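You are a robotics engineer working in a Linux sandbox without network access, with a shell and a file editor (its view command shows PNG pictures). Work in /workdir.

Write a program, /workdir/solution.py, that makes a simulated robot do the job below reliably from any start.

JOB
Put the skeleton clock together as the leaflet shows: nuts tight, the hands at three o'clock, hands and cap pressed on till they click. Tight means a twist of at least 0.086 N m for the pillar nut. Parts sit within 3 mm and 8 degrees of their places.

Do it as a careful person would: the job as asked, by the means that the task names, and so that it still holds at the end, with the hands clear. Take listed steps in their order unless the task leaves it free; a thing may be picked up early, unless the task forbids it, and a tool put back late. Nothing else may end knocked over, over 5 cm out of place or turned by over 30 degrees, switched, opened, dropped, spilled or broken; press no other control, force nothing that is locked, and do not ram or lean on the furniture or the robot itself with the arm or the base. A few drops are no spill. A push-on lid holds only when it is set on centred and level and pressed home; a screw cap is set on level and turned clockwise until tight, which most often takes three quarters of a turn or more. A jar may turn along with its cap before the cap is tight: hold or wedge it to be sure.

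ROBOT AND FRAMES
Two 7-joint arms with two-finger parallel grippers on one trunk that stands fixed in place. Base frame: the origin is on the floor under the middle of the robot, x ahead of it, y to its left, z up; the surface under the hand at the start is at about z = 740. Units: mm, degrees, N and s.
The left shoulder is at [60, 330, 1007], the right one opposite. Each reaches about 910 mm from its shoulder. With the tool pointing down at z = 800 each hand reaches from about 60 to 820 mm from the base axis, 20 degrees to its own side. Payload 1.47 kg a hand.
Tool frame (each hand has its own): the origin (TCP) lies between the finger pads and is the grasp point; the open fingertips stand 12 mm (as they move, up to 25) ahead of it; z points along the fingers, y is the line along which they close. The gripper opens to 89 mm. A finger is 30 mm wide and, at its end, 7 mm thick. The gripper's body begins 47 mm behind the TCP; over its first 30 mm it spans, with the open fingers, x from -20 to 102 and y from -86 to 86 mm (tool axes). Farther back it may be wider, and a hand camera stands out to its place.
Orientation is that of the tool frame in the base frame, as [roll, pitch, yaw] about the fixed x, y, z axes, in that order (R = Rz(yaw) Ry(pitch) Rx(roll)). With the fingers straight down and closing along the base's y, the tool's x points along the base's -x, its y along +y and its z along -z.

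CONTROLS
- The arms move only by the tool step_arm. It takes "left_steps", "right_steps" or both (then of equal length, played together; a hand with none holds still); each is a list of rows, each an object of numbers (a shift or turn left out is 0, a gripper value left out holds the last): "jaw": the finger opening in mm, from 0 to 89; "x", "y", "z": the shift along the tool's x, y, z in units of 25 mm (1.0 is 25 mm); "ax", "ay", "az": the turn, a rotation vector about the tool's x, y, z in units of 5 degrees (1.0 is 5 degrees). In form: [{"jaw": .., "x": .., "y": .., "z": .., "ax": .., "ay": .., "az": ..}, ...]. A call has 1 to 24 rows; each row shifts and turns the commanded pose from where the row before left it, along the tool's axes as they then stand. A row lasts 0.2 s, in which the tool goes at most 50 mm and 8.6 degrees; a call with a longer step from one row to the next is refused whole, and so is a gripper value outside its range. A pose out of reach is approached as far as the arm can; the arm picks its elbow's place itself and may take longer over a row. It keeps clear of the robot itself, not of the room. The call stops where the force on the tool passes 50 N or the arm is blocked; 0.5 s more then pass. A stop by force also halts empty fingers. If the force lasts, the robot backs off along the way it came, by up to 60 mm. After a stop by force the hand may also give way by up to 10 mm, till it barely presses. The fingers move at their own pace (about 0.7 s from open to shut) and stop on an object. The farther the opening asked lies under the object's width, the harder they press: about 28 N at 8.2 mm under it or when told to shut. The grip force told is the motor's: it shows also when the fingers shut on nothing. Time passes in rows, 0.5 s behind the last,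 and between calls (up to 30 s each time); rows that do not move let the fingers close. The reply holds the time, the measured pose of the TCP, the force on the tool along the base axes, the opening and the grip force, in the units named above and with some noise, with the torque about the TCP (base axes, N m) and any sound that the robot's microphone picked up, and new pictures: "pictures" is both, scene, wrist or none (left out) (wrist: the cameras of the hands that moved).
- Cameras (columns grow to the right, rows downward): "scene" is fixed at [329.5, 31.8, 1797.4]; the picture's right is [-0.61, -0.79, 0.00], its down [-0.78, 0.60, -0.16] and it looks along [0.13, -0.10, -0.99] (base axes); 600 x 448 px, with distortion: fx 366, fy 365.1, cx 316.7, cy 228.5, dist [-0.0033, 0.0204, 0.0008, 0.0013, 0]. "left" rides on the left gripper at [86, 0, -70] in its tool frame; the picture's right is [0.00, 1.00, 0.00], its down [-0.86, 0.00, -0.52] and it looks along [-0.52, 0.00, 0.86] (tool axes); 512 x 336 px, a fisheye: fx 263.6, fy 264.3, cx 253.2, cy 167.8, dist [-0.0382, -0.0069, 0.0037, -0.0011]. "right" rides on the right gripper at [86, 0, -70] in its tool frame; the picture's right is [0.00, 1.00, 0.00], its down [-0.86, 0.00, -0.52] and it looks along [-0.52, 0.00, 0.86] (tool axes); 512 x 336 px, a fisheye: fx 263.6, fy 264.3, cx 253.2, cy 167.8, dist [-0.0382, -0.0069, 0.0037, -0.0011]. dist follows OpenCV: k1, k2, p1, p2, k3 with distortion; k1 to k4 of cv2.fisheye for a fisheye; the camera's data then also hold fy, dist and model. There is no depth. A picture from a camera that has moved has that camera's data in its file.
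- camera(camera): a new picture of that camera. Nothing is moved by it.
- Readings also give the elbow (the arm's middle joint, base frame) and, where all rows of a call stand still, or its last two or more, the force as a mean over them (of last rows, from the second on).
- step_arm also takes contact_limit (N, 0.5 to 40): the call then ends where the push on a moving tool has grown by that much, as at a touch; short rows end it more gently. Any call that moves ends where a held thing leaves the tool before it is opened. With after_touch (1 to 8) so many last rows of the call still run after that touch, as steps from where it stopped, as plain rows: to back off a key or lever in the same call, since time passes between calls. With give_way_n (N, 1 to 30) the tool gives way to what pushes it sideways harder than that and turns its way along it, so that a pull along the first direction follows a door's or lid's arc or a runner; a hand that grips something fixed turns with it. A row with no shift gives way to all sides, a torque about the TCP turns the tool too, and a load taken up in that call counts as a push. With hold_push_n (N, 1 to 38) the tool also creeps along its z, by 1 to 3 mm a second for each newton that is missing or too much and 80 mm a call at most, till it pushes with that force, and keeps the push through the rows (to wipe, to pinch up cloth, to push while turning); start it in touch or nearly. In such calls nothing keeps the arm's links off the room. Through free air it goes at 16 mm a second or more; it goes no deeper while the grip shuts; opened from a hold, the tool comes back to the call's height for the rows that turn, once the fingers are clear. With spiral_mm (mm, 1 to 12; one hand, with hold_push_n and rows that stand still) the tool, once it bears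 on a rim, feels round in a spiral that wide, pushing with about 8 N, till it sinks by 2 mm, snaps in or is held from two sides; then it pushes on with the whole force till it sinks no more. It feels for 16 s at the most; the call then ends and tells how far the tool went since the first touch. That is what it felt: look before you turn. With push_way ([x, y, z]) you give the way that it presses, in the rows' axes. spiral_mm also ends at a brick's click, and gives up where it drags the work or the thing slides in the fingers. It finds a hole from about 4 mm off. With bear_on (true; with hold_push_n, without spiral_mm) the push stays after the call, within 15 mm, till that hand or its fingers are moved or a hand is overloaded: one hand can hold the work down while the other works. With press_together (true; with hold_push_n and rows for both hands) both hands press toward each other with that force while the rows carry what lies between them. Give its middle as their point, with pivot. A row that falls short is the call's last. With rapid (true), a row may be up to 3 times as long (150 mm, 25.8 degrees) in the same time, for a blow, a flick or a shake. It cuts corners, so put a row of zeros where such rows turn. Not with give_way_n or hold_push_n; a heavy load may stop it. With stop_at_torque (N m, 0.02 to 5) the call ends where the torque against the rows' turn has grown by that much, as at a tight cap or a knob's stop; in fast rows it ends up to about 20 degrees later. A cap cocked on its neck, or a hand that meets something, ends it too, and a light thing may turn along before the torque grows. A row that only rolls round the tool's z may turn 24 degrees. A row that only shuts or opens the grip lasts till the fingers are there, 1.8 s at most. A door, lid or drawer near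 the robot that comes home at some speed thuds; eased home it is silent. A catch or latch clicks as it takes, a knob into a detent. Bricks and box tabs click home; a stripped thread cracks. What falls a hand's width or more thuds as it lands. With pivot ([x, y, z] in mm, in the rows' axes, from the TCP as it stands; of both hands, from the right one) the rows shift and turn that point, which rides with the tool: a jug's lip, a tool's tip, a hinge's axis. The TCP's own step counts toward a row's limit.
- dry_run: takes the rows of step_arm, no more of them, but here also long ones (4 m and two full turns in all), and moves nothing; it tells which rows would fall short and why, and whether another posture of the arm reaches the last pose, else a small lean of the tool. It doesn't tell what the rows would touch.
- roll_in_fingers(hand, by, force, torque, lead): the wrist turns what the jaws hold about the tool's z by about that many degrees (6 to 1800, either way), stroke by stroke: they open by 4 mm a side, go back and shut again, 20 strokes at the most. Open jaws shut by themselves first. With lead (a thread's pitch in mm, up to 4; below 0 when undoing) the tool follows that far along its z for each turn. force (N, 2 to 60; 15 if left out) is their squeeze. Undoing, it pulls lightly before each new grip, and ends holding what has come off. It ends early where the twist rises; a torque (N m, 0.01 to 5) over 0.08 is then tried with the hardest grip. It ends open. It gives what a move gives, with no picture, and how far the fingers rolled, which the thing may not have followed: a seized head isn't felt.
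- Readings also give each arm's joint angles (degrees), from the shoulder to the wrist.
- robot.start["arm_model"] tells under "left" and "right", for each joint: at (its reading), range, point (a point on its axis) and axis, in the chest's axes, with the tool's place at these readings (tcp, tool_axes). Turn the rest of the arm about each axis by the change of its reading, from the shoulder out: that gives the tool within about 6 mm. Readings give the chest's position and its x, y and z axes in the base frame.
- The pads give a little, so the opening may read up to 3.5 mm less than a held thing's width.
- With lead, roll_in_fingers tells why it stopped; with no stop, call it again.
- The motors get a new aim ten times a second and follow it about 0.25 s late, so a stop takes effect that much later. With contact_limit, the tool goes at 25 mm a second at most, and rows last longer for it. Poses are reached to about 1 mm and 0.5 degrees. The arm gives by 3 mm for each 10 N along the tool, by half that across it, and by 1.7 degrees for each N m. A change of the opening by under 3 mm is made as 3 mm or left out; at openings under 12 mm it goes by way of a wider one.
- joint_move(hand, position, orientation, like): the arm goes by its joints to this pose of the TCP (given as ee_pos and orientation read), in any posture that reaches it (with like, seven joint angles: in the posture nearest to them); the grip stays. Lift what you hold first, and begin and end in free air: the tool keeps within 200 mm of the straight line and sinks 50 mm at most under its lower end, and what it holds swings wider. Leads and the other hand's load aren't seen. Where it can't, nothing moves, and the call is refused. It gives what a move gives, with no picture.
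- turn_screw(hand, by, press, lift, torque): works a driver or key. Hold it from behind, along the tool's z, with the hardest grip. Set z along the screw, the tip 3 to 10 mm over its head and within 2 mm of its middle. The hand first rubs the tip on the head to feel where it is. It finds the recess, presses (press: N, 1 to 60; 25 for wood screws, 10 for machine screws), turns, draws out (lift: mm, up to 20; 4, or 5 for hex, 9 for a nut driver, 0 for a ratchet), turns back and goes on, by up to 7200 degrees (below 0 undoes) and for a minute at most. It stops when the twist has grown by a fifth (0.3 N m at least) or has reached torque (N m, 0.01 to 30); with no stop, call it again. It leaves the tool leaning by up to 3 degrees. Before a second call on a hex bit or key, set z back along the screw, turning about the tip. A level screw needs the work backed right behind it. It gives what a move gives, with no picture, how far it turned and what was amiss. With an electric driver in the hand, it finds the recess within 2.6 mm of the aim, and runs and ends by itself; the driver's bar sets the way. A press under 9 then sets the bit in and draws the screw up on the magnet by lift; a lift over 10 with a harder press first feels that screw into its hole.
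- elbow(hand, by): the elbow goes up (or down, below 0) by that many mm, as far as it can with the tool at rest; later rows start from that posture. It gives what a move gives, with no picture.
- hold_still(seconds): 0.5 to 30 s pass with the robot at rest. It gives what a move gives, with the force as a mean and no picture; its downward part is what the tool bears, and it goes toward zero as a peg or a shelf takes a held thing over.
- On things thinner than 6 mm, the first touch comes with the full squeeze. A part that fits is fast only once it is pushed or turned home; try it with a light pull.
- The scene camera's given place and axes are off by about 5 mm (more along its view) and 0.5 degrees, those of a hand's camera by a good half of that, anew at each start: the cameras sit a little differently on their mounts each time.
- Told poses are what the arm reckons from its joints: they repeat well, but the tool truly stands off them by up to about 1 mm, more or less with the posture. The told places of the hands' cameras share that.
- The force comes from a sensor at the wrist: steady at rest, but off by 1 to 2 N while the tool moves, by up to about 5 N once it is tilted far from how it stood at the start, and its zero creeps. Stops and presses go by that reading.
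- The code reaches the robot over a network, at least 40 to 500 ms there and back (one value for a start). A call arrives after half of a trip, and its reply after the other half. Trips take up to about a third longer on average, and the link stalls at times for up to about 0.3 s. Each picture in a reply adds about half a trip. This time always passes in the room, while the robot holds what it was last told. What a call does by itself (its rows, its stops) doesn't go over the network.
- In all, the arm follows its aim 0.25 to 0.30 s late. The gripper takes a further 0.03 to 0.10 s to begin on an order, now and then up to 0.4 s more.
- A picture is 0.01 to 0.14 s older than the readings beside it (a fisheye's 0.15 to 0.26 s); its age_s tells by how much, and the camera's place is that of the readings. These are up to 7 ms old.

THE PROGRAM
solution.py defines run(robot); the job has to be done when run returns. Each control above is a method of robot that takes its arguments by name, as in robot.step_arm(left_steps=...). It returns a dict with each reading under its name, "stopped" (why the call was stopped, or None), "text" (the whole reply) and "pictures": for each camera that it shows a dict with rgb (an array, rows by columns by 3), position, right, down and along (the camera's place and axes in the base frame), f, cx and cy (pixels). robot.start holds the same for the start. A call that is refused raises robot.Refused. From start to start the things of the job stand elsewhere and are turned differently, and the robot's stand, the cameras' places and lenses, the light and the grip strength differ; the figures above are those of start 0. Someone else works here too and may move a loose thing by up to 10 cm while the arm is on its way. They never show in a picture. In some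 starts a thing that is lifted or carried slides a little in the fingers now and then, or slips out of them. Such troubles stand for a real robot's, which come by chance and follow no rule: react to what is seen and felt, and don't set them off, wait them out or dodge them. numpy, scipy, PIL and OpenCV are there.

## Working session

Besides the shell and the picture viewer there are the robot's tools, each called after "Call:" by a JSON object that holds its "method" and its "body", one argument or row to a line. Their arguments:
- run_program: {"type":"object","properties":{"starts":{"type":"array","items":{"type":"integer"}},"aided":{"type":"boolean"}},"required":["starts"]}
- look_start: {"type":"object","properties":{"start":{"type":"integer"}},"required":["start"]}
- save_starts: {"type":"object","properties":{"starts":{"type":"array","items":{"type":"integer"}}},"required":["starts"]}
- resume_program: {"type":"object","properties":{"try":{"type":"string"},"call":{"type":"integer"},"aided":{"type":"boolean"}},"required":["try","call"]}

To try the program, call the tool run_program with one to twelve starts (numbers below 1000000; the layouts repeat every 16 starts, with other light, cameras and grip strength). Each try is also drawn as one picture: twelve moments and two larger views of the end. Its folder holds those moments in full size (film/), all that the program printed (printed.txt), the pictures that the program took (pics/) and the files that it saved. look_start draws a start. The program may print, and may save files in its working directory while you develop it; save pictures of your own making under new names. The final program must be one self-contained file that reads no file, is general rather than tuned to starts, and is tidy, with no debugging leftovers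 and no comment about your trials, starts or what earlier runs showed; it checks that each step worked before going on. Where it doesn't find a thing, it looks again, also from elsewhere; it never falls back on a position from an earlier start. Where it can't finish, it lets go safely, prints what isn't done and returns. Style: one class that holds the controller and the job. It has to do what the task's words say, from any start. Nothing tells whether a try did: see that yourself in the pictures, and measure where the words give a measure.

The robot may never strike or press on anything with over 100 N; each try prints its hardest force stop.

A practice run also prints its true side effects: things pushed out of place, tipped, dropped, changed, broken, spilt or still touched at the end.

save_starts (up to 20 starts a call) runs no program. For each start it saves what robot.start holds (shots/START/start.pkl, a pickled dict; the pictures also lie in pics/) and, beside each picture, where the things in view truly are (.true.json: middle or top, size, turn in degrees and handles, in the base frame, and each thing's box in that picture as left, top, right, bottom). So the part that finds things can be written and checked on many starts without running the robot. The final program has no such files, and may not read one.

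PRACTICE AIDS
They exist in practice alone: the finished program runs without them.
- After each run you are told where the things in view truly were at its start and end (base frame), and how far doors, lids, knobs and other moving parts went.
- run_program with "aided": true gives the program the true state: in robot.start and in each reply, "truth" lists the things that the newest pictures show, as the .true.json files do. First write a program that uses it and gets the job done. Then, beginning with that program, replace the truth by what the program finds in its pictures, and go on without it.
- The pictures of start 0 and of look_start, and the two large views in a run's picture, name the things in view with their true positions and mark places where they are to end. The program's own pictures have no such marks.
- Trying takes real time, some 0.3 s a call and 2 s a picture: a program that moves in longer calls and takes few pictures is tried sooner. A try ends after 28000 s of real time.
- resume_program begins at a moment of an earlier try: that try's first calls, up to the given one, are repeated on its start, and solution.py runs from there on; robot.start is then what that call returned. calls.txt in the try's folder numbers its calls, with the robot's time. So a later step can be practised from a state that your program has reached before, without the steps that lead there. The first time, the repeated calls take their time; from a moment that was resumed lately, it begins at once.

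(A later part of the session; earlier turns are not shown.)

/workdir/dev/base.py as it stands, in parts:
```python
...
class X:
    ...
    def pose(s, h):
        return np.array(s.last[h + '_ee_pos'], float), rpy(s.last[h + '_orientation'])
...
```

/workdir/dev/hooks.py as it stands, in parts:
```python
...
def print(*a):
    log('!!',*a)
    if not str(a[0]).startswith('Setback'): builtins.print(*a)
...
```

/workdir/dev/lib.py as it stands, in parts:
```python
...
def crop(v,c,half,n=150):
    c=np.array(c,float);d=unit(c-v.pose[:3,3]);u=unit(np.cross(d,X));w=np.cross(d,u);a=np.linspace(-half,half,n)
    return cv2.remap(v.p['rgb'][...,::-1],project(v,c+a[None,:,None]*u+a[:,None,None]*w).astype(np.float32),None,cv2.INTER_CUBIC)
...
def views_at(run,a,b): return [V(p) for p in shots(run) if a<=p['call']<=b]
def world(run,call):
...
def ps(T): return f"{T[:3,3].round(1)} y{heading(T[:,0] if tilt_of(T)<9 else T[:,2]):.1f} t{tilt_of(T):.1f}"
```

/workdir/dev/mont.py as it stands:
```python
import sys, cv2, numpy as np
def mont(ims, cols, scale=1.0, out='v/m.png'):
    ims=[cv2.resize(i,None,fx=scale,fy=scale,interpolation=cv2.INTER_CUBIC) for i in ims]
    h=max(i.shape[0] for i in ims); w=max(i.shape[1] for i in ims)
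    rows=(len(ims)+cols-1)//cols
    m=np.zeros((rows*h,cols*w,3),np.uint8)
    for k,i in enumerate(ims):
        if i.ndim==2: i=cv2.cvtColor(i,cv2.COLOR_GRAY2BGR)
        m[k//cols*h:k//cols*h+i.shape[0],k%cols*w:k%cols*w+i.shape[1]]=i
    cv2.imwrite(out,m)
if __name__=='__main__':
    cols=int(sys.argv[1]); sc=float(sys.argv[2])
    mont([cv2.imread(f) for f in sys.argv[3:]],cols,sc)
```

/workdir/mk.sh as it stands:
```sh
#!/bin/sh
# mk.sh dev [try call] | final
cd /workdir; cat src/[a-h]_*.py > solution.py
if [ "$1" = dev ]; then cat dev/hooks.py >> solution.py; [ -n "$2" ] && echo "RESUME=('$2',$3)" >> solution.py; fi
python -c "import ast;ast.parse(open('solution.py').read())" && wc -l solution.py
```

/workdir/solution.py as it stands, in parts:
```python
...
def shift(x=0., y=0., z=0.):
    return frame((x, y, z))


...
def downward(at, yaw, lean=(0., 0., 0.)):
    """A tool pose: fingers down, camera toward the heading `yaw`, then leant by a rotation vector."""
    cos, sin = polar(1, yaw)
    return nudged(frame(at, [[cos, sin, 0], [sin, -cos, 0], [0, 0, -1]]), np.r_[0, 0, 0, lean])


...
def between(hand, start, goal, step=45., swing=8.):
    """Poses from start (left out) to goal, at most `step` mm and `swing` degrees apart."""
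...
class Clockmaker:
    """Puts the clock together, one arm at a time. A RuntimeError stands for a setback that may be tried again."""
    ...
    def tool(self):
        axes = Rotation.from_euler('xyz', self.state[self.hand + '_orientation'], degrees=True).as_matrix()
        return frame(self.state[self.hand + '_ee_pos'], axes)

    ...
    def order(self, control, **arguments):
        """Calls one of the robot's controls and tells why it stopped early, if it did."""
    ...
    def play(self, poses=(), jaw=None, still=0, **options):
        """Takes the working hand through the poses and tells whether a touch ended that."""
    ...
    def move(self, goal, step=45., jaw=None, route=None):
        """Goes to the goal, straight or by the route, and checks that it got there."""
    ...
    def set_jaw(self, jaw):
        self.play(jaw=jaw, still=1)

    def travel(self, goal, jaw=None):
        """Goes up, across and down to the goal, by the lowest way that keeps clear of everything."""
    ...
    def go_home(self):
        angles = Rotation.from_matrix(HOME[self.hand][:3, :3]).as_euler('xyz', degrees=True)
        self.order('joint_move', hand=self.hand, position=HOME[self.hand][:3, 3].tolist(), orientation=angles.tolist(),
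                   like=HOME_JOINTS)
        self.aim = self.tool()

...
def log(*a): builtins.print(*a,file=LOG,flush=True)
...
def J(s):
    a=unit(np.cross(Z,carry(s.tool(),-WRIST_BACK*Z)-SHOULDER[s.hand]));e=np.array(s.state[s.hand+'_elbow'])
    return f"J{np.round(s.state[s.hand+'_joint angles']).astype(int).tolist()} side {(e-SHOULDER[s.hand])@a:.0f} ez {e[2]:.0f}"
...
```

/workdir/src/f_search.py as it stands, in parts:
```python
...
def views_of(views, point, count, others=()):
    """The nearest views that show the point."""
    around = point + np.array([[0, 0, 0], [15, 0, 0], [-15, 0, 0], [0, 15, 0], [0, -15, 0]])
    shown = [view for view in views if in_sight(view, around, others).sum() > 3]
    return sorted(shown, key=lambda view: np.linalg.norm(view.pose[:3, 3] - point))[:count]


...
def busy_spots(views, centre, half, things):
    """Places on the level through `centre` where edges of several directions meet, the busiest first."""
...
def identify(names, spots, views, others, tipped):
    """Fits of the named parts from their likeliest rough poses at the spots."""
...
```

Call:
{"method": "run_program", "body": {
  "starts": [2,3,5,6,9,10,11,14],
  "aided": true
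}}

```text
start 2: the program ran to its end; ended at 821 s after 464 calls; force stops 0; side effects: none; picture: runs/013_start2/film.png
truly, at the start (base frame, mm): clock back middle [595.0, 101.0, 797.0], turned -92.0 degrees; spring barrel middle [871.0, -196.0, 760.0], turned -75.0 degrees; great wheel middle [588.0, -294.0, 759.0], turned 141.0 degrees; copper wheel middle [672.0, -225.0, 759.0], turned -174.0 degrees; escape wheel middle [411.0, 91.0, 759.0], turned -1.0 degrees; blued anchor middle [365.0, -93.0, 759.0], turned -105.0 degrees; front plate middle [662.0, 306.0, 760.0], turned -89.0 degrees; small wheel middle [592.0, -30.0, 755.0], turned 84.0 degrees; hour wheel middle [353.0, 1.0, 752.0], turned -121.0 degrees; enamel dial middle [501.0, 303.0, 756.0], turned -89.0 degrees; pillar nut middle [560.0, -114.0, 753.0], turned -169.0 degrees; pillar nut middle [599.0, -128.0, 753.0], turned -97.0 degrees; pillar nut middle [469.0, -254.0, 746.0], turned -19.0 degrees; hour hand middle [499.0, -35.0, 752.0], turned -131.0 degrees; minute hand middle [718.0, 92.0, 744.0], turned -2.0 degrees; centre cap middle [580.0, -226.0, 747.0], turned -47.0 degrees
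truly, at the end (base frame, mm): clock back middle [594.0, 100.0, 797.0], turned -92.0 degrees; spring barrel middle [558.0, 101.0, 779.0], turned -45.0 degrees; great wheel middle [594.0, 100.0, 778.0], turned -174.0 degrees; copper wheel middle [605.0, 69.0, 778.0], turned -58.0 degrees; escape wheel middle [631.0, 82.0, 778.0], turned -31.0 degrees; blued anchor middle [634.0, 108.0, 778.0], turned -86.0 degrees; front plate middle [613.0, 100.0, 808.0], turned -92.0 degrees; small wheel middle [592.0, -30.0, 755.0], turned 84.0 degrees; hour wheel middle [353.0, 1.0, 752.0], turned -121.0 degrees; enamel dial middle [501.0, 303.0, 756.0], turned -89.0 degrees; pillar nut middle [560.0, -114.0, 753.0], turned -169.0 degrees; pillar nut middle [599.0, -128.0, 753.0], turned -97.0 degrees; pillar nut middle [660.0, 98.0, 812.0], turned 7.0 degrees; hour hand middle [499.0, -35.0, 752.0], turned -131.0 degrees; minute hand middle [718.0, 92.0, 744.0], turned -2.0 degrees; centre cap middle [580.0, -226.0, 747.0], turned -47.0 degrees
Stopped: the pillar nut could not be fitted. Not fitted: pillar nut, pillar nut, pillar nut, small wheel, hour wheel, enamel dial, hour hand, minute hand, centre cap
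The arm could not be parked: the arm fell short of its goal
[c464 t821 cpu57] setbacks 17

start 3: the program ran to its end; ended at 889 s after 431 calls; force stops 0; side effects: none; picture: runs/013_start3/film.png
truly, at the start (base frame, mm): clock back middle [618.0, 48.0, 797.0], turned -92.0 degrees; spring barrel middle [419.0, 19.0, 760.0], turned 114.0 degrees; great wheel middle [412.0, -207.0, 759.0], turned 133.0 degrees; copper wheel middle [800.0, -322.0, 759.0], turned 33.0 degrees; escape wheel middle [661.0, -130.0, 767.0], turned -122.0 degrees; blued anchor middle [642.0, -343.0, 759.0], turned 13.0 degrees; front plate middle [752.0, 281.0, 760.0], turned -91.0 degrees; small wheel middle [591.0, -219.0, 755.0], turned 77.0 degrees; hour wheel middle [770.0, -106.0, 760.0], turned 76.0 degrees; enamel dial middle [590.0, 284.0, 756.0], turned -91.0 degrees; pillar nut middle [713.0, -116.0, 753.0], turned 45.0 degrees; pillar nut middle [588.0, -147.0, 753.0], turned -103.0 degrees; pillar nut middle [678.0, -231.0, 753.0], turned 39.0 degrees; hour hand middle [553.0, -92.0, 752.0], turned -117.0 degrees; minute hand middle [789.0, -5.0, 744.0], turned -110.0 degrees; centre cap middle [493.0, -211.0, 747.0], turned 121.0 degrees
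truly, at the end (base frame, mm): clock back middle [618.0, 48.0, 797.0], turned -92.0 degrees; spring barrel middle [582.0, 49.0, 779.0], turned 99.0 degrees; great wheel middle [619.0, 48.0, 778.0], turned 157.0 degrees; copper wheel middle [629.0, 17.0, 778.0], turned 134.0 degrees; escape wheel middle [655.0, 30.0, 778.0], turned -123.0 degrees; blued anchor middle [658.0, 56.0, 778.0], turned -87.0 degrees; front plate middle [636.0, 48.0, 808.0], turned -91.0 degrees; small wheel middle [591.0, -219.0, 755.0], turned 77.0 degrees; hour wheel middle [770.0, -106.0, 760.0], turned 76.0 degrees; enamel dial middle [590.0, 284.0, 756.0], turned -91.0 degrees; pillar nut middle [713.0, -116.0, 753.0], turned 45.0 degrees; pillar nut middle [684.0, 46.0, 809.0], turned -70.0 degrees; pillar nut middle [589.0, -7.0, 812.0], turned 54.0 degrees; hour hand middle [553.0, -92.0, 752.0], turned -117.0 degrees; minute hand middle [789.0, -5.0, 744.0], turned -110.0 degrees; centre cap middle [493.0, -211.0, 747.0], turned 121.0 degrees
Stopped: the pillar nut could not be fitted. Not fitted: pillar nut, pillar nut, small wheel, hour wheel, enamel dial, hour hand, minute hand, centre cap
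The arm could not be parked: the arm fell short of its goal
[c431 t889 cpu48] setbacks 14

start 5: the program ran to its end; ended at 240 s after 128 calls; force stops 0; side effects: none; picture: runs/013_start5/film.png
truly, at the start (base frame, mm): clock back middle [690.0, 50.0, 797.0], turned -90.0 degrees; spring barrel middle [840.0, 129.0, 760.0], turned 123.0 degrees; great wheel middle [839.0, -79.0, 767.0], turned -72.0 degrees; copper wheel middle [478.0, -119.0, 759.0], turned 7.0 degrees; escape wheel middle [526.0, -38.0, 759.0], turned 144.0 degrees; blued anchor middle [477.0, -232.0, 759.0], turned 168.0 degrees; front plate middle [775.0, 286.0, 760.0], turned -81.0 degrees; small wheel middle [775.0, -323.0, 747.0], turned 165.0 degrees; hour wheel middle [847.0, -291.0, 752.0], turned -172.0 degrees; enamel dial middle [616.0, 260.0, 756.0], turned -81.0 degrees; pillar nut middle [702.0, -58.0, 750.0], turned 3.0 degrees; pillar nut middle [651.0, -160.0, 753.0], turned -91.0 degrees; pillar nut middle [662.0, -299.0, 746.0], turned 114.0 degrees; hour hand middle [635.0, -83.0, 752.0], turned -21.0 degrees; minute hand middle [840.0, 19.0, 744.0], turned 15.0 degrees; centre cap middle [700.0, -310.0, 747.0], turned 144.0 degrees
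truly, at the end (base frame, mm): clock back middle [653.0, 54.0, 797.0], turned -101.0 degrees; spring barrel middle [839.0, 129.0, 760.0], turned 125.0 degrees; great wheel middle [839.0, -79.0, 767.0], turned -72.0 degrees; copper wheel middle [478.0, -119.0, 759.0], turned 7.0 degrees; escape wheel middle [526.0, -38.0, 759.0], turned 144.0 degrees; blued anchor middle [477.0, -232.0, 759.0], turned 168.0 degrees; front plate middle [775.0, 286.0, 760.0], turned -81.0 degrees; small wheel middle [775.0, -323.0, 747.0], turned 165.0 degrees; hour wheel middle [847.0, -291.0, 752.0], turned -172.0 degrees; enamel dial middle [616.0, 260.0, 756.0], turned -81.0 degrees; pillar nut middle [702.0, -58.0, 750.0], turned 3.0 degrees; pillar nut middle [651.0, -160.0, 753.0], turned -91.0 degrees; pillar nut middle [662.0, -299.0, 746.0], turned 114.0 degrees; hour hand middle [635.0, -83.0, 752.0], turned -21.0 degrees; minute hand middle [840.0, 19.0, 744.0], turned 15.0 degrees; centre cap middle [700.0, -310.0, 747.0], turned 144.0 degrees
Stopped: the spring barrel could not be fitted. Not fitted: spring barrel, great wheel, copper wheel, escape wheel, blued anchor, front plate, pillar nut, pillar nut, pillar nut, small wheel, hour wheel, enamel dial, hour hand, minute hand, centre cap
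[c128 t240 cpu39] setbacks 14

start 6: the program ran to its end; ended at 996 s after 500 calls; force stops 0; side effects: none; picture: runs/013_start6/film.png
truly, at the start (base frame, mm): clock back middle [667.0, 146.0, 797.0], turned 91.0 degrees; spring barrel middle [768.0, -263.0, 760.0], turned 136.0 degrees; great wheel middle [834.0, 210.0, 759.0], turned -134.0 degrees; copper wheel middle [517.0, -143.0, 759.0], turned -17.0 degrees; escape wheel middle [693.0, -130.0, 767.0], turned -84.0 degrees; blued anchor middle [564.0, -120.0, 747.0], turned -170.0 degrees; front plate middle [772.0, 446.0, 755.0], turned -16.0 degrees; small wheel middle [866.0, 74.0, 747.0], turned 99.0 degrees; hour wheel middle [471.0, 50.0, 752.0], turned -57.0 degrees; enamel dial middle [586.0, 390.0, 756.0], turned -99.0 degrees; pillar nut middle [704.0, 21.0, 753.0], turned -1.0 degrees; pillar nut middle [674.0, -76.0, 753.0], turned -33.0 degrees; pillar nut middle [676.0, -198.0, 746.0], turned -26.0 degrees; hour hand middle [575.0, -47.0, 746.0], turned -86.0 degrees; minute hand middle [804.0, 104.0, 744.0], turned -3.0 degrees; centre cap middle [446.0, -58.0, 747.0], turned -49.0 degrees
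truly, at the end (base frame, mm): clock back middle [667.0, 146.0, 797.0], turned 91.0 degrees; spring barrel middle [703.0, 147.0, 779.0], turned -146.0 degrees; great wheel middle [667.0, 146.0, 778.0], turned -111.0 degrees; copper wheel middle [654.0, 176.0, 778.0], turned -27.0 degrees; escape wheel middle [530.0, -104.0, 753.0], turned -65.0 degrees; blued anchor middle [564.0, -120.0, 747.0], turned -170.0 degrees; front plate middle [772.0, 446.0, 755.0], turned -16.0 degrees; small wheel middle [866.0, 74.0, 747.0], turned 99.0 degrees; hour wheel middle [471.0, 50.0, 752.0], turned -57.0 degrees; enamel dial middle [586.0, 390.0, 756.0], turned -99.0 degrees; pillar nut middle [704.0, 21.0, 753.0], turned -1.0 degrees; pillar nut middle [674.0, -76.0, 753.0], turned -33.0 degrees; pillar nut middle [676.0, -198.0, 746.0], turned -26.0 degrees; hour hand middle [575.0, -47.0, 746.0], turned -86.0 degrees; minute hand middle [804.0, 104.0, 744.0], turned -3.0 degrees; centre cap middle [446.0, -58.0, 747.0], turned -49.0 degrees
Stopped: the escape wheel is nowhere to be seen. Not fitted: escape wheel, blued anchor, front plate, pillar nut, pillar nut, pillar nut, small wheel, hour wheel, enamel dial, hour hand, minute hand, centre cap
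[c500 t996 cpu146] setbacks 1

start 9: the program ran to its end; ended at 571 s after 316 calls; force stops 0; side effects: none; picture: runs/013_start9/film.png
truly, at the start (base frame, mm): clock back middle [541.0, -50.0, 797.0], turned 88.0 degrees; spring barrel middle [717.0, -69.0, 760.0], turned -14.0 degrees; great wheel middle [797.0, -193.0, 767.0], turned 75.0 degrees; copper wheel middle [779.0, -395.0, 759.0], turned 74.0 degrees; escape wheel middle [475.0, -322.0, 759.0], turned 179.0 degrees; blued anchor middle [799.0, -138.0, 748.0], turned 1.0 degrees; front plate middle [700.0, 193.0, 760.0], turned -94.0 degrees; small wheel middle [682.0, 66.0, 747.0], turned -33.0 degrees; hour wheel middle [706.0, -368.0, 752.0], turned -98.0 degrees; enamel dial middle [539.0, 204.0, 756.0], turned -94.0 degrees; pillar nut middle [622.0, -177.0, 753.0], turned 140.0 degrees; pillar nut middle [610.0, -228.0, 753.0], turned -126.0 degrees; pillar nut middle [593.0, -325.0, 753.0], turned -29.0 degrees; hour hand middle [454.0, -225.0, 744.0], turned -109.0 degrees; minute hand middle [798.0, -72.0, 744.0], turned -12.0 degrees; centre cap middle [526.0, -377.0, 747.0], turned -28.0 degrees
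truly, at the end (base frame, mm): clock back middle [541.0, -50.0, 797.0], turned 88.0 degrees; spring barrel middle [577.0, -51.0, 779.0], turned -24.0 degrees; great wheel middle [541.0, -50.0, 778.0], turned 124.0 degrees; copper wheel middle [531.0, -18.0, 778.0], turned -168.0 degrees; escape wheel middle [505.0, -32.0, 778.0], turned -171.0 degrees; blued anchor middle [616.0, -448.0, 759.0], turned 112.0 degrees; front plate middle [700.0, 193.0, 760.0], turned -94.0 degrees; small wheel middle [682.0, 66.0, 747.0], turned -33.0 degrees; hour wheel middle [706.0, -368.0, 752.0], turned -98.0 degrees; enamel dial middle [539.0, 204.0, 756.0], turned -94.0 degrees; pillar nut middle [622.0, -177.0, 753.0], turned 140.0 degrees; pillar nut middle [610.0, -228.0, 753.0], turned -126.0 degrees; pillar nut middle [593.0, -325.0, 753.0], turned -29.0 degrees; hour hand middle [454.0, -225.0, 744.0], turned -109.0 degrees; minute hand middle [798.0, -72.0, 744.0], turned -12.0 degrees; centre cap middle [526.0, -377.0, 747.0], turned -28.0 degrees
Stopped: the blued anchor could not be fitted. Not fitted: blued anchor, front plate, pillar nut, pillar nut, pillar nut, small wheel, hour wheel, enamel dial, hour hand, minute hand, centre cap
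[c316 t571 cpu61] setbacks 13

start 10: the program ran to its end; ended at 905 s after 438 calls; force stops 0; side effects: none; picture: runs/013_start10/film.png
truly, at the start (base frame, mm): clock back middle [622.0, 158.0, 797.0], turned -87.0 degrees; spring barrel middle [712.0, -225.0, 760.0], turned 87.0 degrees; great wheel middle [767.0, 156.0, 759.0], turned 80.0 degrees; copper wheel middle [543.0, -29.0, 767.0], turned -106.0 degrees; escape wheel middle [750.0, -159.0, 759.0], turned 95.0 degrees; blued anchor middle [812.0, -197.0, 759.0], turned -78.0 degrees; front plate middle [720.0, 418.0, 760.0], turned -80.0 degrees; small wheel middle [539.0, -89.0, 755.0], turned -63.0 degrees; hour wheel middle [693.0, -64.0, 760.0], turned 97.0 degrees; enamel dial middle [561.0, 391.0, 756.0], turned -80.0 degrees; pillar nut middle [610.0, 37.0, 750.0], turned 1.0 degrees; pillar nut middle [606.0, -25.0, 753.0], turned -7.0 degrees; pillar nut middle [490.0, -116.0, 746.0], turned 168.0 degrees; hour hand middle [471.0, 43.0, 744.0], turned -15.0 degrees; minute hand middle [787.0, 133.0, 744.0], turned -3.0 degrees; centre cap middle [565.0, -151.0, 747.0], turned -5.0 degrees
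truly, at the end (base frame, mm): clock back middle [622.0, 158.0, 797.0], turned -87.0 degrees; spring barrel middle [587.0, 156.0, 779.0], turned 155.0 degrees; great wheel middle [622.0, 158.0, 778.0], turned 91.0 degrees; copper wheel middle [636.0, 128.0, 778.0], turned -132.0 degrees; escape wheel middle [660.0, 143.0, 778.0], turned -176.0 degrees; blued anchor middle [661.0, 169.0, 778.0], turned -84.0 degrees; front plate middle [640.0, 159.0, 808.0], turned -87.0 degrees; small wheel middle [539.0, -89.0, 755.0], turned -63.0 degrees; hour wheel middle [693.0, -64.0, 760.0], turned 97.0 degrees; enamel dial middle [561.0, 391.0, 756.0], turned -80.0 degrees; pillar nut middle [610.0, 37.0, 750.0], turned 1.0 degrees; pillar nut middle [606.0, -25.0, 753.0], turned -7.0 degrees; pillar nut middle [688.0, 161.0, 812.0], turned -178.0 degrees; hour hand middle [471.0, 43.0, 744.0], turned -15.0 degrees; minute hand middle [787.0, 133.0, 744.0], turned -3.0 degrees; centre cap middle [565.0, -151.0, 747.0], turned -5.0 degrees
Stopped: the pillar nut could not be fitted. Not fitted: pillar nut, pillar nut, pillar nut, small wheel, hour wheel, enamel dial, hour hand, minute hand, centre cap
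The arm could not be parked: the arm fell short of its goal
[c438 t905 cpu60] setbacks 14

start 11: the program ran to its end; ended at 1037 s after 439 calls; force stops 0; side effects: none; picture: runs/013_start11/film.png
truly, at the start (base frame, mm): clock back middle [590.0, 100.0, 797.0], turned -90.0 degrees; spring barrel middle [661.0, -253.0, 760.0], turned 11.0 degrees; great wheel middle [397.0, -26.0, 759.0], turned 138.0 degrees; copper wheel middle [716.0, -75.0, 767.0], turned 164.0 degrees; escape wheel middle [788.0, -149.0, 759.0], turned 1.0 degrees; blued anchor middle [752.0, 7.0, 759.0], turned 139.0 degrees; front plate middle [727.0, 307.0, 760.0], turned -91.0 degrees; small wheel middle [814.0, -215.0, 747.0], turned 47.0 degrees; hour wheel middle [649.0, -109.0, 760.0], turned -22.0 degrees; enamel dial middle [565.0, 311.0, 756.0], turned -91.0 degrees; pillar nut middle [548.0, -50.0, 753.0], turned 90.0 degrees; pillar nut middle [548.0, -105.0, 753.0], turned 90.0 degrees; pillar nut middle [460.0, -219.0, 746.0], turned -61.0 degrees; hour hand middle [495.0, -46.0, 752.0], turned -56.0 degrees; minute hand middle [742.0, 86.0, 744.0], turned 50.0 degrees; centre cap middle [388.0, -110.0, 747.0], turned 146.0 degrees
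truly, at the end (base frame, mm): clock back middle [590.0, 100.0, 797.0], turned -90.0 degrees; spring barrel middle [554.0, 101.0, 779.0], turned 26.0 degrees; great wheel middle [590.0, 101.0, 778.0], turned 140.0 degrees; copper wheel middle [602.0, 70.0, 778.0], turned -106.0 degrees; escape wheel middle [627.0, 84.0, 778.0], turned 17.0 degrees; blued anchor middle [629.0, 109.0, 778.0], turned -88.0 degrees; front plate middle [608.0, 100.0, 808.0], turned -90.0 degrees; small wheel middle [814.0, -215.0, 747.0], turned 47.0 degrees; hour wheel middle [649.0, -109.0, 760.0], turned -22.0 degrees; enamel dial middle [565.0, 311.0, 756.0], turned -91.0 degrees; pillar nut middle [562.0, 44.0, 812.0], turned 73.0 degrees; pillar nut middle [548.0, -105.0, 753.0], turned 90.0 degrees; pillar nut middle [656.0, 100.0, 809.0], turned -25.0 degrees; hour hand middle [495.0, -46.0, 752.0], turned -56.0 degrees; minute hand middle [742.0, 86.0, 744.0], turned 50.0 degrees; centre cap middle [388.0, -110.0, 747.0], turned 146.0 degrees
Stopped: the pillar nut could not be fitted. Not fitted: pillar nut, pillar nut, small wheel, hour wheel, enamel dial, hour hand, minute hand, centre cap
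The arm could not be parked: the arm fell short of its goal
[c439 t1037 cpu52] setbacks 14

start 14: the program ran to its end; ended at 973 s after 448 calls; force stops 0; side effects: none; picture: runs/013_start14/film.png
truly, at the start (base frame, mm): clock back middle [598.0, 58.0, 797.0], turned -93.0 degrees; spring barrel middle [636.0, -319.0, 760.0], turned -82.0 degrees; great wheel middle [815.0, -210.0, 759.0], turned -30.0 degrees; copper wheel middle [753.0, -35.0, 759.0], turned 73.0 degrees; escape wheel middle [392.0, 73.0, 759.0], turned 90.0 degrees; blued anchor middle [566.0, -310.0, 759.0], turned -81.0 degrees; front plate middle [709.0, 274.0, 760.0], turned -89.0 degrees; small wheel middle [606.0, -167.0, 755.0], turned 71.0 degrees; hour wheel middle [695.0, -200.0, 760.0], turned 77.0 degrees; enamel dial middle [547.0, 273.0, 756.0], turned -89.0 degrees; pillar nut middle [548.0, -100.0, 753.0], turned 90.0 degrees; pillar nut middle [548.0, -155.0, 753.0], turned 90.0 degrees; pillar nut middle [436.0, -296.0, 746.0], turned -41.0 degrees; hour hand middle [423.0, -84.0, 744.0], turned 148.0 degrees; minute hand middle [757.0, 92.0, 744.0], turned -15.0 degrees; centre cap middle [348.0, -93.0, 747.0], turned -163.0 degrees
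truly, at the end (base frame, mm): clock back middle [595.0, 55.0, 797.0], turned -96.0 degrees; spring barrel middle [560.0, 58.0, 779.0], turned -56.0 degrees; great wheel middle [595.0, 55.0, 778.0], turned 15.0 degrees; copper wheel middle [604.0, 22.0, 778.0], turned 142.0 degrees; escape wheel middle [630.0, 35.0, 778.0], turned 55.0 degrees; front plate middle [614.0, 53.0, 808.0], turned -96.0 degrees; small wheel middle [606.0, -167.0, 755.0], turned 71.0 degrees; hour wheel middle [695.0, -200.0, 760.0], turned 77.0 degrees; enamel dial middle [547.0, 273.0, 756.0], turned -89.0 degrees; pillar nut middle [562.0, 2.0, 812.0], turned 34.0 degrees; pillar nut middle [548.0, -155.0, 753.0], turned 90.0 degrees; pillar nut middle [661.0, 48.0, 809.0], turned 8.0 degrees; hour hand middle [423.0, -84.0, 744.0], turned 148.0 degrees; minute hand middle [757.0, 92.0, 744.0], turned -15.0 degrees; centre cap middle [348.0, -93.0, 747.0], turned -163.0 degrees; peg block middle [617.0, -155.0, 750.0], turned -90.0 degrees
Stopped: the pillar nut could not be fitted. Not fitted: pillar nut, pillar nut, small wheel, hour wheel, enamel dial, hour hand, minute hand, centre cap
The arm could not be parked: the arm fell short of its goal
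[c448 t973 cpu51] setbacks 14
```

```bash
cd /workdir; grep -h -m3 -A1 "short \[" runs/013_start{2,10,3}/log.txt | cut -c1-520; grep -h "posture" runs/013_start2/log.txt; grep -m8 -n "Setback" runs/013_start{5,9}/log.txt | cut -c1-150
```

```text
    short [c372 t742 cpu56] [660.1  98.9 833.5] y-48.5 t179.3 aim [659.4  99.5 833.1] y-123.7 t179.9 J[-22, 79, 88, 76, -79, 90, -175] side 158 ez 1061 'clock: 742.1\nleft_ee_pos: [660.1, 98.9, 833.5]\nleft_orientation: [-180.0, 0.7, 131.5]\nleft_wrist_force: [0.4, -0.5, 0.7]\nleft_moment: [0.05, 0.08, -0.02]\nleft_grip_width: 29.6\nleft_gripper_force: 0.1\nleft_joint angles: [-22.2, 79.1, 87.8, 75.5, -78.9, 90.0, -1'
      now J[-22, 79, 88, 75, -79, 90, -176] side 158 ez 1061
    short [c374 t744 cpu56] [659.9  99.2 833.7] y-60.3 t179.5 aim [659.4  99.6 833.1] y-163.4 t179.9 J[-22, 83, 93, 75, -84, 94, -175] side 160 ez 1045 'clock: 743.8\nleft_ee_pos: [659.9, 99.2, 833.7]\nleft_orientation: [-179.9, 0.5, 131.0]\nleft_wrist_force: [0.0, -0.4, 0.0]\nleft_moment: [0.05, 0.0, -0.01]\nleft_grip_width: 29.6\nleft_gripper_force: 0.0\nleft_joint angles: [-22.1, 83.0, 92.7, 75.2, -83.9, 93.9, -17'
      now J[-22, 83, 93, 75, -84, 94, -175] side 159 ez 1046
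    short [c376 t746 cpu56] [660.   99.3 833.7] y-49.0 t179.5 aim [659.4  99.6 833.1] y-148.4 t180.0 J[-22, 83, 93, 75, -84, 94, -175] side 159 ez 1045 'clock: 745.5\nleft_ee_pos: [660.0, 99.3, 833.7]\nleft_orientation: [-180.0, 0.5, 131.0]\nleft_wrist_force: [0.3, -0.4, 0.4]\nleft_moment: [0.06, 0.05, -0.01]\nleft_grip_width: 29.6\nleft_gripper_force: 0.0\nleft_joint angles: [-22.1, 82.9, 92.7, 75.2, -83.9, 93.9, -1'
      now J[-22, 83, 93, 75, -84, 94, -175] side 159 ez 1045
--
    short [c346 t802 cpu59] [689.1 162.2 831.7] y-19.1 t179.2 aim [689.  161.9 832.4] y-46.7 t179.9 J[-26, 83, 92, 73, -84, 93, -176] side 153 ez 1046 'clock: 802.2\nleft_ee_pos: [689.1, 162.2, 831.7]\nleft_orientation: [179.7, 0.7, 137.7]\nleft_wrist_force: [-1.0, 0.0, -0.9]\nleft_moment: [-0.01, -0.14, 0.0]\nleft_grip_width: 29.2\nleft_gripper_force: 0.1\nleft_joint angles: [-26.5, 82.8, 91.9, 72.8, -84.0, 93.3, -'
      now J[-26, 83, 92, 73, -84, 93, -176] side 152 ez 1046
    short [c348 t804 cpu59] [688.9 162.  831.6] y-8.6 t179.3 aim [688.9 161.9 832.4] y-32.4 t179.9 J[-26, 83, 92, 73, -84, 93, -176] side 152 ez 1046 'clock: 804.4\nleft_ee_pos: [688.9, 162.0, 831.6]\nleft_orientation: [179.6, 0.6, 137.7]\nleft_wrist_force: [-1.3, 0.2, -0.6]\nleft_moment: [-0.03, -0.18, 0.0]\nleft_grip_width: 29.2\nleft_gripper_force: 0.1\nleft_joint angles: [-26.5, 82.6, 91.7, 72.7, -83.9, 93.3, -'
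      now J[-26, 83, 92, 73, -84, 93, -176] side 152 ez 1046
    short [c350 t807 cpu59] [688.9 162.  831.6] y-8.6 t179.3 aim [688.9 161.9 832.4] y-32.4 t179.9 J[-26, 83, 92, 73, -84, 93, -176] side 152 ez 1046 'clock: 806.6\nleft_ee_pos: [688.9, 162.0, 831.6]\nleft_orientation: [179.6, 0.6, 137.7]\nleft_wrist_force: [-1.3, 0.2, -0.7]\nleft_moment: [-0.03, -0.19, -0.01]\nleft_grip_width: 29.2\nleft_gripper_force: 0.0\nleft_joint angles: [-26.5, 82.6, 91.7, 72.7, -83.9, 93.3,'
      now J[-26, 83, 92, 73, -84, 93, -176] side 152 ez 1046
--
    short [c308 t700 cpu47] [685.9  45.2 848.4] y-1.5 t179.5 aim [684.7  45.8 845.8] y49.0 t179.9 J[25, 52, -1, 60, 1, 68, 23] side -1 ez 1147 'clock: 699.8\nleft_ee_pos: [685.9, 45.2, 848.4]\nleft_orientation: [-180.0, -0.5, -1.5]\nleft_wrist_force: [-0.7, 0.6, 0.9]\nleft_moment: [-0.11, -0.13, 0.0]\nleft_grip_width: 29.2\nleft_gripper_force: 0.1\nleft_joint angles: [25.0, 51.7, -0.9, 59.7, 0.6, 68.1, 22.8]'
      now J[25, 52, -1, 60, 1, 68, 23] side -1 ez 1147
    short [c309 t701 cpu47] [682.6  46.5 841.9] y144.3 t179.6 aim [684.   46.1 844.5] y121.4 t179.8 J[25, 52, -1, 60, 0, 68, 22] side -1 ez 1146 'clock: 700.6\nleft_ee_pos: [682.6, 46.5, 841.9]\nleft_orientation: [-179.8, 0.3, -2.0]\nleft_wrist_force: [-1.0, 0.6, -0.7]\nleft_moment: [-0.09, -0.15, 0.01]\nleft_grip_width: 29.2\nleft_gripper_force: 0.1\nleft_joint angles: [24.9, 52.0, -0.7, 60.0, 0.5, 68.4, 22.3'
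      now J[25, 52, -1, 60, 0, 68, 22] side -1 ez 1146
--
    short [c339 t810 cpu48] [588.3  -8.6 832.9] y153.9 t179.6 aim [588.9  -7.  832.9] y162.6 t179.9 J[78, 86, -96, 82, 87, 97, 175] side 178 ez 1035 'clock: 810.3\nleft_ee_pos: [310.0, 330.0, 1000.2]\nleft_orientation: [-180.0, 0.1, 0.1]\nleft_wrist_force: [-1.0, 0.3, -0.6]\nleft_moment: [-0.03, -0.16, 0.0]\nleft_grip_width: 88.8\nleft_gripper_force: 0.1\nleft_joint angles: [0.2, -46.5, -0.1, 149.2, -0.1, 77.4, 0.'
      now J[79, 84, -95, 82, 85, 96, 175] side 179 ez 1041
    posture J[19, 49, 35, 70, -28, 69, 26] side -65 ez 1167
    posture J[18, 50, 36, 70, -29, 69, 27] side -66 ez 1165
    posture J[24, 54, 34, 49, -27, 82, 5] side -40 ez 1142
    posture J[17, 52, 34, 63, -28, 71, -55] side -57 ez 1151
    posture J[29, 60, 17, 44, -15, 78, 27] side -17 ez 1110
    posture J[9, 34, 16, 88, -10, 59, -4] side 30 ez 1221
    posture J[14, 19, 12, 106, -5, 55, 27] side 17 ez 1267
    posture J[11, 42, 14, 78, -10, 62, 25] side 27 ez 1192
runs/013_start5/log.txt:35:!! Setback: the spring barrel slipped out of the fingers
runs/013_start5/log.txt:39:!! Setback: the clock has moved
runs/013_start5/log.txt:43:!! Setback: the clock has moved
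runs/013_start5/log.txt:47:!! Setback: the clock has moved
runs/013_start5/log.txt:51:!! Setback: the clock has moved
runs/013_start5/log.txt:55:!! Setback: the clock has moved
runs/013_start5/log.txt:59:!! Setback: the clock has moved
runs/013_start5/log.txt:63:!! Setback: the clock has moved
runs/013_start9/log.txt:109:!! Setback: the arm fell short of its goal
runs/013_start9/log.txt:119:!! Setback: the arm fell short of its goal
runs/013_start9/log.txt:129:!! Setback: the arm fell short of its goal
runs/013_start9/log.txt:139:!! Setback: the arm fell short of its goal
runs/013_start9/log.txt:149:!! Setback: the arm fell short of its goal
runs/013_start9/log.txt:159:!! Setback: the arm fell short of its goal
runs/013_start9/log.txt:169:!! Setback: the arm fell short of its goal
runs/013_start9/log.txt:179:!! Setback: the arm fell short of its goal
```

```bash
cd /workdir; sed -n 23,47p runs/013_start5/log.txt | cut -c1-170; echo ------; sed -n 85,112p runs/013_start9/log.txt | cut -c1-330; echo -----;  grep -A60 "== escape" runs/013_start6/log.txt | grep -v "^     [a-df-z]\|^     en" | head -40 | cut -c1-170
```

```text
     missing []
  grasp clock left w 10 jaw 26 tilt 0 roll -2 cost 0.0
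    grasp c74 [ 2.  -0.2  0.2] [ 0.  -0.1 -0.5] s0.63 L1763
   held 9.9 [-0.  -0.4 -0.6] [0.4 0.6 0.4]
    draw_clock_near c86 [ 3.4 -4.8  0. ] [ 0.   0.1 -2.8] s0.19 L5188
== spring barrel [c86 t179 cpu30]
  examine spring barrel [840.5 128.8 740.4] y-0.1 t0.0 s0.64 (err [ 1. -0. -0.] y123.0 t0)
   -> left spring barrel [840.4 129.  740.2] y73.3 t0.1 s0.68 (err [ 0. -0. -0.] y123.0 t0) [c92 t190 cpu32] J[3, 64, 24, 48, -22, 52, -74] side 31 ez 1090
  grasp spring barrel left w 12.0 jaw 28.0 tilt 24 roll -6 cost 2.5
    grasp c94 [-0.   0.1 -0. ] [-0.  -0.  -3.3] s0.66 L526
   held 12.0 [ 0.5  0.4 -1.4] [-0.1 -0.1  0.5]
    stop [c98 t203 cpu33] stopped in row 3 (left hand): the held thing left the tool; the commanded pose is now the measured one [0.2 0.1 0.1]
!! Setback: the spring barrel slipped out of the fingers
  recover [c98 t203 cpu33] [833.4 131.5 812.2] y-19.4 t155.9 0.0
  grasp clock left w 10 jaw 26 tilt 0 roll -5 cost 0.0
    grasp c102 [ 0.  -0.7 -0.2] [-0.2  0.1 -0.2] s0.16 L1772
!! Setback: the clock has moved
  recover [c102 t211 cpu33] [581.6  49.5 872. ] y147.1 t179.8 35.9
  grasp clock left w 10 jaw 26 tilt 0 roll -5 cost 0.0
    grasp c104 [ 0.2 -1.2 -0.2] [-0.   0.1 -0.7] s0.19 L1779
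!! Setback: the clock has moved
  recover [c104 t213 cpu34] [582.4  48.6 872.9] y147.1 t179.8 35.9
  grasp clock left w 10 jaw 26 tilt 0 roll -5 cost 0.0
    grasp c106 [ 0.3 -1.1 -0.2] [-0.   0.1 -0.7] s0.17 L1793
!! Setback: the clock has moved
------
   held 12.1 [-0.1  0.2 -0.4] [ 0.3 -0.1  0.1]
    line_up c210 [-0.2  0.3 -0.1] [-0.2 -0.3 -0. ] s0.49 L180
    check_clock c210 [ 0.  -0.2 -0. ] [0.1 0.1 0. ] s0.60 L3217
    posture J[16, 20, 20, 110, -9, 51, 27] side -29 ez 1265
    slide to 34.7: 35.2 [-0.1  0.8] [ 0.  -0.1 -0.3]
    slide to -1.5: -0.5 [-0. -0.] [ 0.  -0.2 -0.2]
    confirm c217 [ 0.2 -0.3 -0.1] [-0.3  0.5  1.1] s0.68 L348
    slide to -3.5: 0.8 [0.1 0.4] [-0.1  0.   0.8]
  DONE escape wheel [504.2 -30.2 759.2] y87.8 t0.1 s0.67 (err [-1.  2.  1.] y-171.0 t0) [c224 t447 cpu57]
== blued anchor [c224 t447 cpu57]
  examine blued anchor [ 795.2 -117.1  745.4] y-89.3 t90.6 s0.55 (err [-1.  1. -1.] y1.0 t90)
   -> right blued anchor [ 795.1 -117.7  745.2] y-89.0 t90.1 s0.60 (err [-1.  1. -1.] y1.0 t90) [c231 t460 cpu60] J[-1, 60, 29, 58, -25, 55, -71] side -46 ez 1113
  grasp blued anchor right w 12.0 jaw 20.0 tilt 13 roll -103 cost 22.9
    grasp c233 [ 0.2 -0.9  0. ] [ 0.  -0.  -0.3] s0.52 L304
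   held 11.7 [-0.1  0.1 -0.4] [ 0.1 -0.1  0.4]
  place [ 616.1 -456.1  749. ] y-0.4 t23.9 tool tilt 60 roll 21
== blued anchor [c243 t489 cpu61]
  examine blued anchor [ 616.  -455.4  740. ] y119.6 t0.0 s0.60 (err [-1. -5.  1.] y112.0 t0)
    short [c248 t499 cpu61] [ 614.1 -453.5  838.5] y-31.9 t177.5 aim [ 615.1 -454.4  839.2] y-81.7 t177.0 J[10, 84, -94, 51, -92, -95, 175] side 61 ez 1043 'clock: 498.9\nleft_ee_pos: [309.8, 330.2, 999.8]\nleft_orientation: [179.9, 0.2, -0.1]\nleft_wrist_force: [-0.2, 0.0, 0.5]\nleft_moment: [-0.01, -0.03, 0.0]\nleft_grip_width
      now J[10, 84, -94, 51, -92, -95, 175] side 61 ez 1043
    short [c249 t500 cpu61] [ 613.2 -453.3  838.7] y-30.6 t177.4 aim [ 614.9 -454.3  839.2] y-81.3 t176.9 J[10, 84, -94, 52, -92, -94, 176] side 62 ez 1043 'clock: 499.7\nleft_ee_pos: [309.9, 330.1, 999.7]\nleft_orientation: [179.9, 0.2, -0.1]\nleft_wrist_force: [0.2, -0.3, 0.2]\nleft_moment: [0.04, 0.03, 0.01]\nleft_grip_width:
      now J[10, 84, -94, 52, -92, -94, 176] side 62 ez 1043
    short [c250 t501 cpu61] [ 611.8 -453.5  838.9] y-32.7 t176.9 aim [ 614.7 -454.4  839.2] y-80.8 t176.8 J[12, 84, -94, 54, -92, -94, 175] side 70 ez 1043 'clock: 500.6\nleft_ee_pos: [309.9, 330.1, 999.8]\nleft_orientation: [179.9, 0.2, -0.1]\nleft_wrist_force: [0.0, 0.1, 0.5]\nleft_moment: [-0.03, -0.01, 0.0]\nleft_grip_width:
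      now J[12, 84, -94, 54, -92, -94, 175] side 70 ez 1043
!! Setback: the arm fell short of its goal
  recover [c250 t501 cpu61] [ 611.8 -453.5  838.9] y-32.7 t176.9 88.9
== blued anchor [c250 t501 cpu61]
  examine blued anchor [ 616.  -455.4  740. ] y119.6 t0.0 s0.60 (err [-1. -5.  1.] y112.0 t0)
-----
== escape wheel [c198 t423 cpu63]
  examine escape wheel [ 693.9 -129.8  747.7] y-0.5 t0.0 s0.65 (err [1. 0. 0.] y-84.0 t0)
   -> right escape wheel [ 693.4 -129.5  747.2] y-1.0 t0.0 s0.59 (err [ 0.  1. -0.] y-84.0 t0) [c206 t440 cpu65] J[35, 48, -25, 71, 17, 64, 72] side 47 ez 1168
  grasp escape wheel right w 12.0 jaw 28.0 tilt 0 roll -5 cost 2.0
    grasp c208 [ 0.5 -0.2 -0. ] [-0.  -0.   0.5] s0.60 L354
   held 11.9 [-0.6  0.6 -0.1] [-0.2  0.1  0.3]
  place [ 448.1 -179.5  740. ] y16.5 t0.2 tool tilt 0 roll 9
== escape wheel [c217 t465 cpu66]
  examine escape wheel [ 448.7 -179.8  740. ] y16.8 t0.0 s0.59 (err [1. 1. 1.] y-67.0 t0)
   -> right escape wheel [ 448.3 -180.9  739.4] y16.5 t0.0 s0.56 (err [ 0.  0. -0.] y-67.0 t0) [c223 t477 cpu67] J[25, 2, -3, 139, -4, 39, 84] side -0 ez 1299
  grasp escape wheel left w 12 jaw 28 tilt 0 roll -6 cost 0.0
    short [c226 t486 cpu67] [ 451.5 -180.2  839.7] y166.8 t179.7 aim [ 448.9 -180.8  839.6] y151.4 t179.9 J[35, 44, 25, 78, -20, 62, 5] side 51 ez 1184 'clock: 485.6\nlef
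      now J[35, 44, 25, 78, -20, 62, 5] side 51 ez 1184
    grasp c228 [ 0.2  0.1 -0.1] [-0.   0.   0.1] s0.57 L348
   held 11.9 [-0.2 -0.  -0.7] [ 0.6 -0.2 -0.1]
    heard thud
    stop [c233 t497 cpu68] stopped in row 3 (left hand): the held thing left the tool; the commanded pose is now the measured one [ 0.6  0.  -0.1]
!! Setback: the escape wheel slipped out of the fingers
  recover [c233 t497 cpu68] [ 448.1 -180.4  909.5] y-21.8 t179.5 0.0
== escape wheel [c234 t498 cpu68]
  examine escape wheel [ 448.2 -180.5  740. ] y16.5 t0.0 s0.56 (err [-82. -77.   7.] y-65.0 t69)
   -> left None [c240 t510 cpu71] J[50, 40, 5, 81, -8, 59, 85] side 11 ez 1196
stock [c282 t575 cpu82] 
stock [c324 t652 cpu93] 
     escape wheel [920.  -43.6 766.8] y178.5 t119.8 s0.35 (err [373.  61.   4.] y-65.0 t69) 
  examine escape wheel [920.  -43.6 766.8] y178.5 t119.8 s0.35 (err [373.  61.   4.] y-65.0 t69)
   -> left None [c330 t677 cpu95] J[7, 75, 40, 48, -55, 27, -58] side 56 ez 1046
stock [c372 t745 cpu106] 
stock [c414 t824 cpu120] 
```

```bash
cd /workdir/dev; cat > q3.py <<'E'
from lib import *
run='013_start6';W=views_at(run,241,282);w=world(run,282)
c=np.array([530,-104,753.])
vs=views_of(W,c,4,[w.clock]);print([ (v.call,round(np.linalg.norm(v.pose[:3,3]-c))) for v in vs])
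mont([crop(v,c,60,300) for v in vs+views_at(run,235,240)],4,1,'/tmp/a.png')
for t in w.things: print(t.name,ps(t.pose),round(t.share,2))
board=w.fixtures['peg board']
fixed=[t for t in w.things if t not in w.parts] if 0 else [w.clock,*w.fixtures.values()]
sp=busy_spots(W,np.r_[board.pose[:2,3]+(-40,190),750],(350,495),fixed)
print([(i,s[:2]) for i,s in enumerate(sp) if np.linalg.norm(s-c)<50],len(sp))
for r in identify(['escape wheel'],[s for s in sp if np.linalg.norm(s-c)<30],W,w.things,True): print(ps(r.pose),round(r.share,2),round(r.length))
E
export OMP_NUM_THREADS=1 OPENBLAS_NUM_THREADS=1; python q3.py
```

```text
[(272, 245), (270, 265), (278, 275), (262, 310)]
clock [667.4 146.2 739.8] y91.4 t0.1 0.31
peg board [718.  -54.6 739.7] y0.1 t0.1 0.78
rack [653.5 380.3 740. ] y-9.3 t0.1 0.73
leaflet [907.7 154.4 739.6] y-180.0 t60.9 1.0
enamel dial [586.8 393.5 752. ] y-99.2 t0.0 0.68
front plate [768.  429.9 749.6] y-15.9 t7.1 0.75
hour wheel [472.   50.3 739.7] y0.3 t0.0 0.81
minute hand [803.   70.3 739.8] y-2.9 t0.0 0.8
small wheel [866.6  74.5 739.9] y0.0 t0.0 0.81
pillar nut [704.6  21.5 747.6] y-0.0 t0.0 0.83
centre cap [447.  -58.  739.9] y-0.0 t0.0 0.68
hour hand [574.4 -25.4 740. ] y-94.2 t0.0 0.4
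blued anchor [ 585.1 -119.7  744.5] y-179.5 t72.9 0.59
pillar nut [ 676.5 -198.3  739.7] y0.0 t0.0 0.74
pillar nut [674.2 -75.3 747.3] y0.0 t0.0 0.75
escape wheel [ 448.2 -180.5  740. ] y16.5 t0.0 0.56
[(4, array([ 550.05, -118.55])), (9, array([ 518.05, -112.55])), (27, array([544.05, -90.55]))] 55
[545.  -90.4 746.7] y-136.0 t72.1 -0.28 950
[544.4 -88.3 751.4] y-132.5 t81.3 -0.37 965
[544.4 -91.2 745.3] y-135.8 t66.3 -0.29 914
[548.8 -96.8 746.6] y-149.7 t72.4 -0.25 973
[ 548.4 -125.9  754.9] y132.7 t91.2 -0.61 1025
[542.8 -91.5 753.3] y-0.3 t68.3 0.02 970
```

View /tmp/a.png

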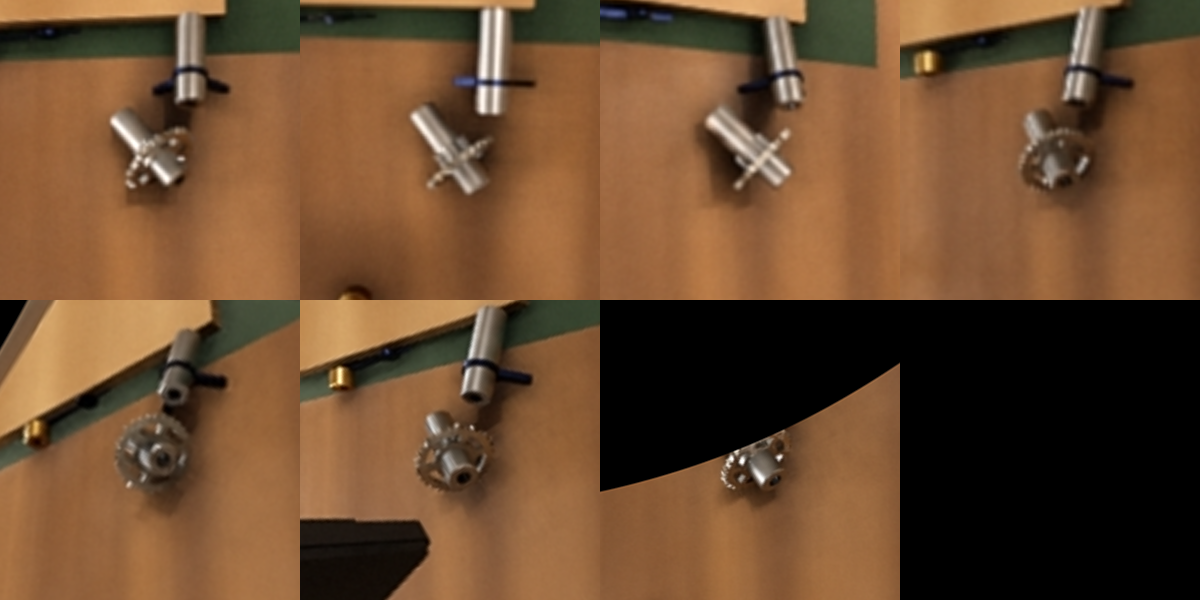

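```bash
cd /workdir; cat > dev/x2.py <<'E'

def run(robot):
    s=Clockmaker(robot)
    def show(tag):
        t=s.state['text'];h=s.hand
        log(tag,s.state['clock'],s.state[h+'_ee_pos'],s.state[h+'_orientation'],J(s),[l for l in t.split('\n') if not l.startswith(('left_','right_','chest','clock','truth'))])
    s.hand='left';s.go_home()
    s.travel(downward((559.5,-113.9,850),-40),36);s.move(downward((559.5,-113.9,748+2.5+24.9),-40),10);show('at')
    s.set_jaw(0);T=s.tool();show('grip')
    for by in (1500,700):
        s.order('roll_in_fingers',hand='left',by=by,torque=.15,lead=.001);show('rolled')
        s.aim=s.tool()
        s.play(still=1);show('still')
        R=between('left',s.aim,shift(z=2.5)@T);log(len(R))
        s.play(R);show('back')
        s.play(still=1);show('still')
E
./mk.sh dev; cat dev/x2.py >> solution.py
```

```text
1672 solution.py
```

Call:
{"method": "run_program", "body": {
  "starts": [2],
  "aided": true
}}

```text
start 2: the program ran to its end; ended at 124 s after 12 calls; force stops 0; side effects: none; picture: runs/014_start2/film.png
truly, at the start (base frame, mm): clock back middle [595.0, 101.0, 797.0], turned -92.0 degrees; spring barrel middle [871.0, -196.0, 760.0], turned -75.0 degrees; great wheel middle [588.0, -294.0, 759.0], turned 141.0 degrees; copper wheel middle [672.0, -225.0, 759.0], turned -174.0 degrees; escape wheel middle [411.0, 91.0, 759.0], turned -1.0 degrees; blued anchor middle [365.0, -93.0, 759.0], turned -105.0 degrees; front plate middle [662.0, 306.0, 760.0], turned -89.0 degrees; small wheel middle [592.0, -30.0, 755.0], turned 84.0 degrees; hour wheel middle [353.0, 1.0, 752.0], turned -121.0 degrees; enamel dial middle [501.0, 303.0, 756.0], turned -89.0 degrees; pillar nut middle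 [560.0, -114.0, 753.0], turned -169.0 degrees; pillar nut middle [599.0, -128.0, 753.0], turned -97.0 degrees; pillar nut middle [469.0, -254.0, 746.0], turned -19.0 degrees; hour hand middle [499.0, -35.0, 752.0], turned -131.0 degrees; minute hand middle [718.0, 92.0, 744.0], turned -2.0 degrees; centre cap middle [580.0, -226.0, 747.0], turned -47.0 degrees
truly, at the end (base frame, mm): clock back middle [595.0, 101.0, 797.0], turned -92.0 degrees; spring barrel middle [871.0, -196.0, 760.0], turned -75.0 degrees; great wheel middle [588.0, -294.0, 759.0], turned 141.0 degrees; copper wheel middle [672.0, -225.0, 759.0], turned -174.0 degrees; escape wheel middle [411.0, 91.0, 759.0], turned -1.0 degrees; blued anchor middle [365.0, -93.0, 759.0], turned -105.0 degrees; front plate middle [662.0, 306.0, 760.0], turned -89.0 degrees; small wheel middle [592.0, -30.0, 755.0], turned 84.0 degrees; hour wheel middle [353.0, 1.0, 752.0], turned -121.0 degrees; enamel dial middle [501.0, 303.0, 756.0], turned -89.0 degrees; pillar nut middle [563.0, -113.0, 753.0], turned -144.0 degrees; pillar nut middle [599.0, -128.0, 753.0], turned -97.0 degrees; pillar nut middle [469.0, -254.0, 746.0], turned -19.0 degrees; hour hand middle [499.0, -35.0, 752.0], turned -131.0 degrees; minute hand middle [718.0, 92.0, 744.0], turned -2.0 degrees; centre cap middle [580.0, -226.0, 747.0], turned -47.0 degrees
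```

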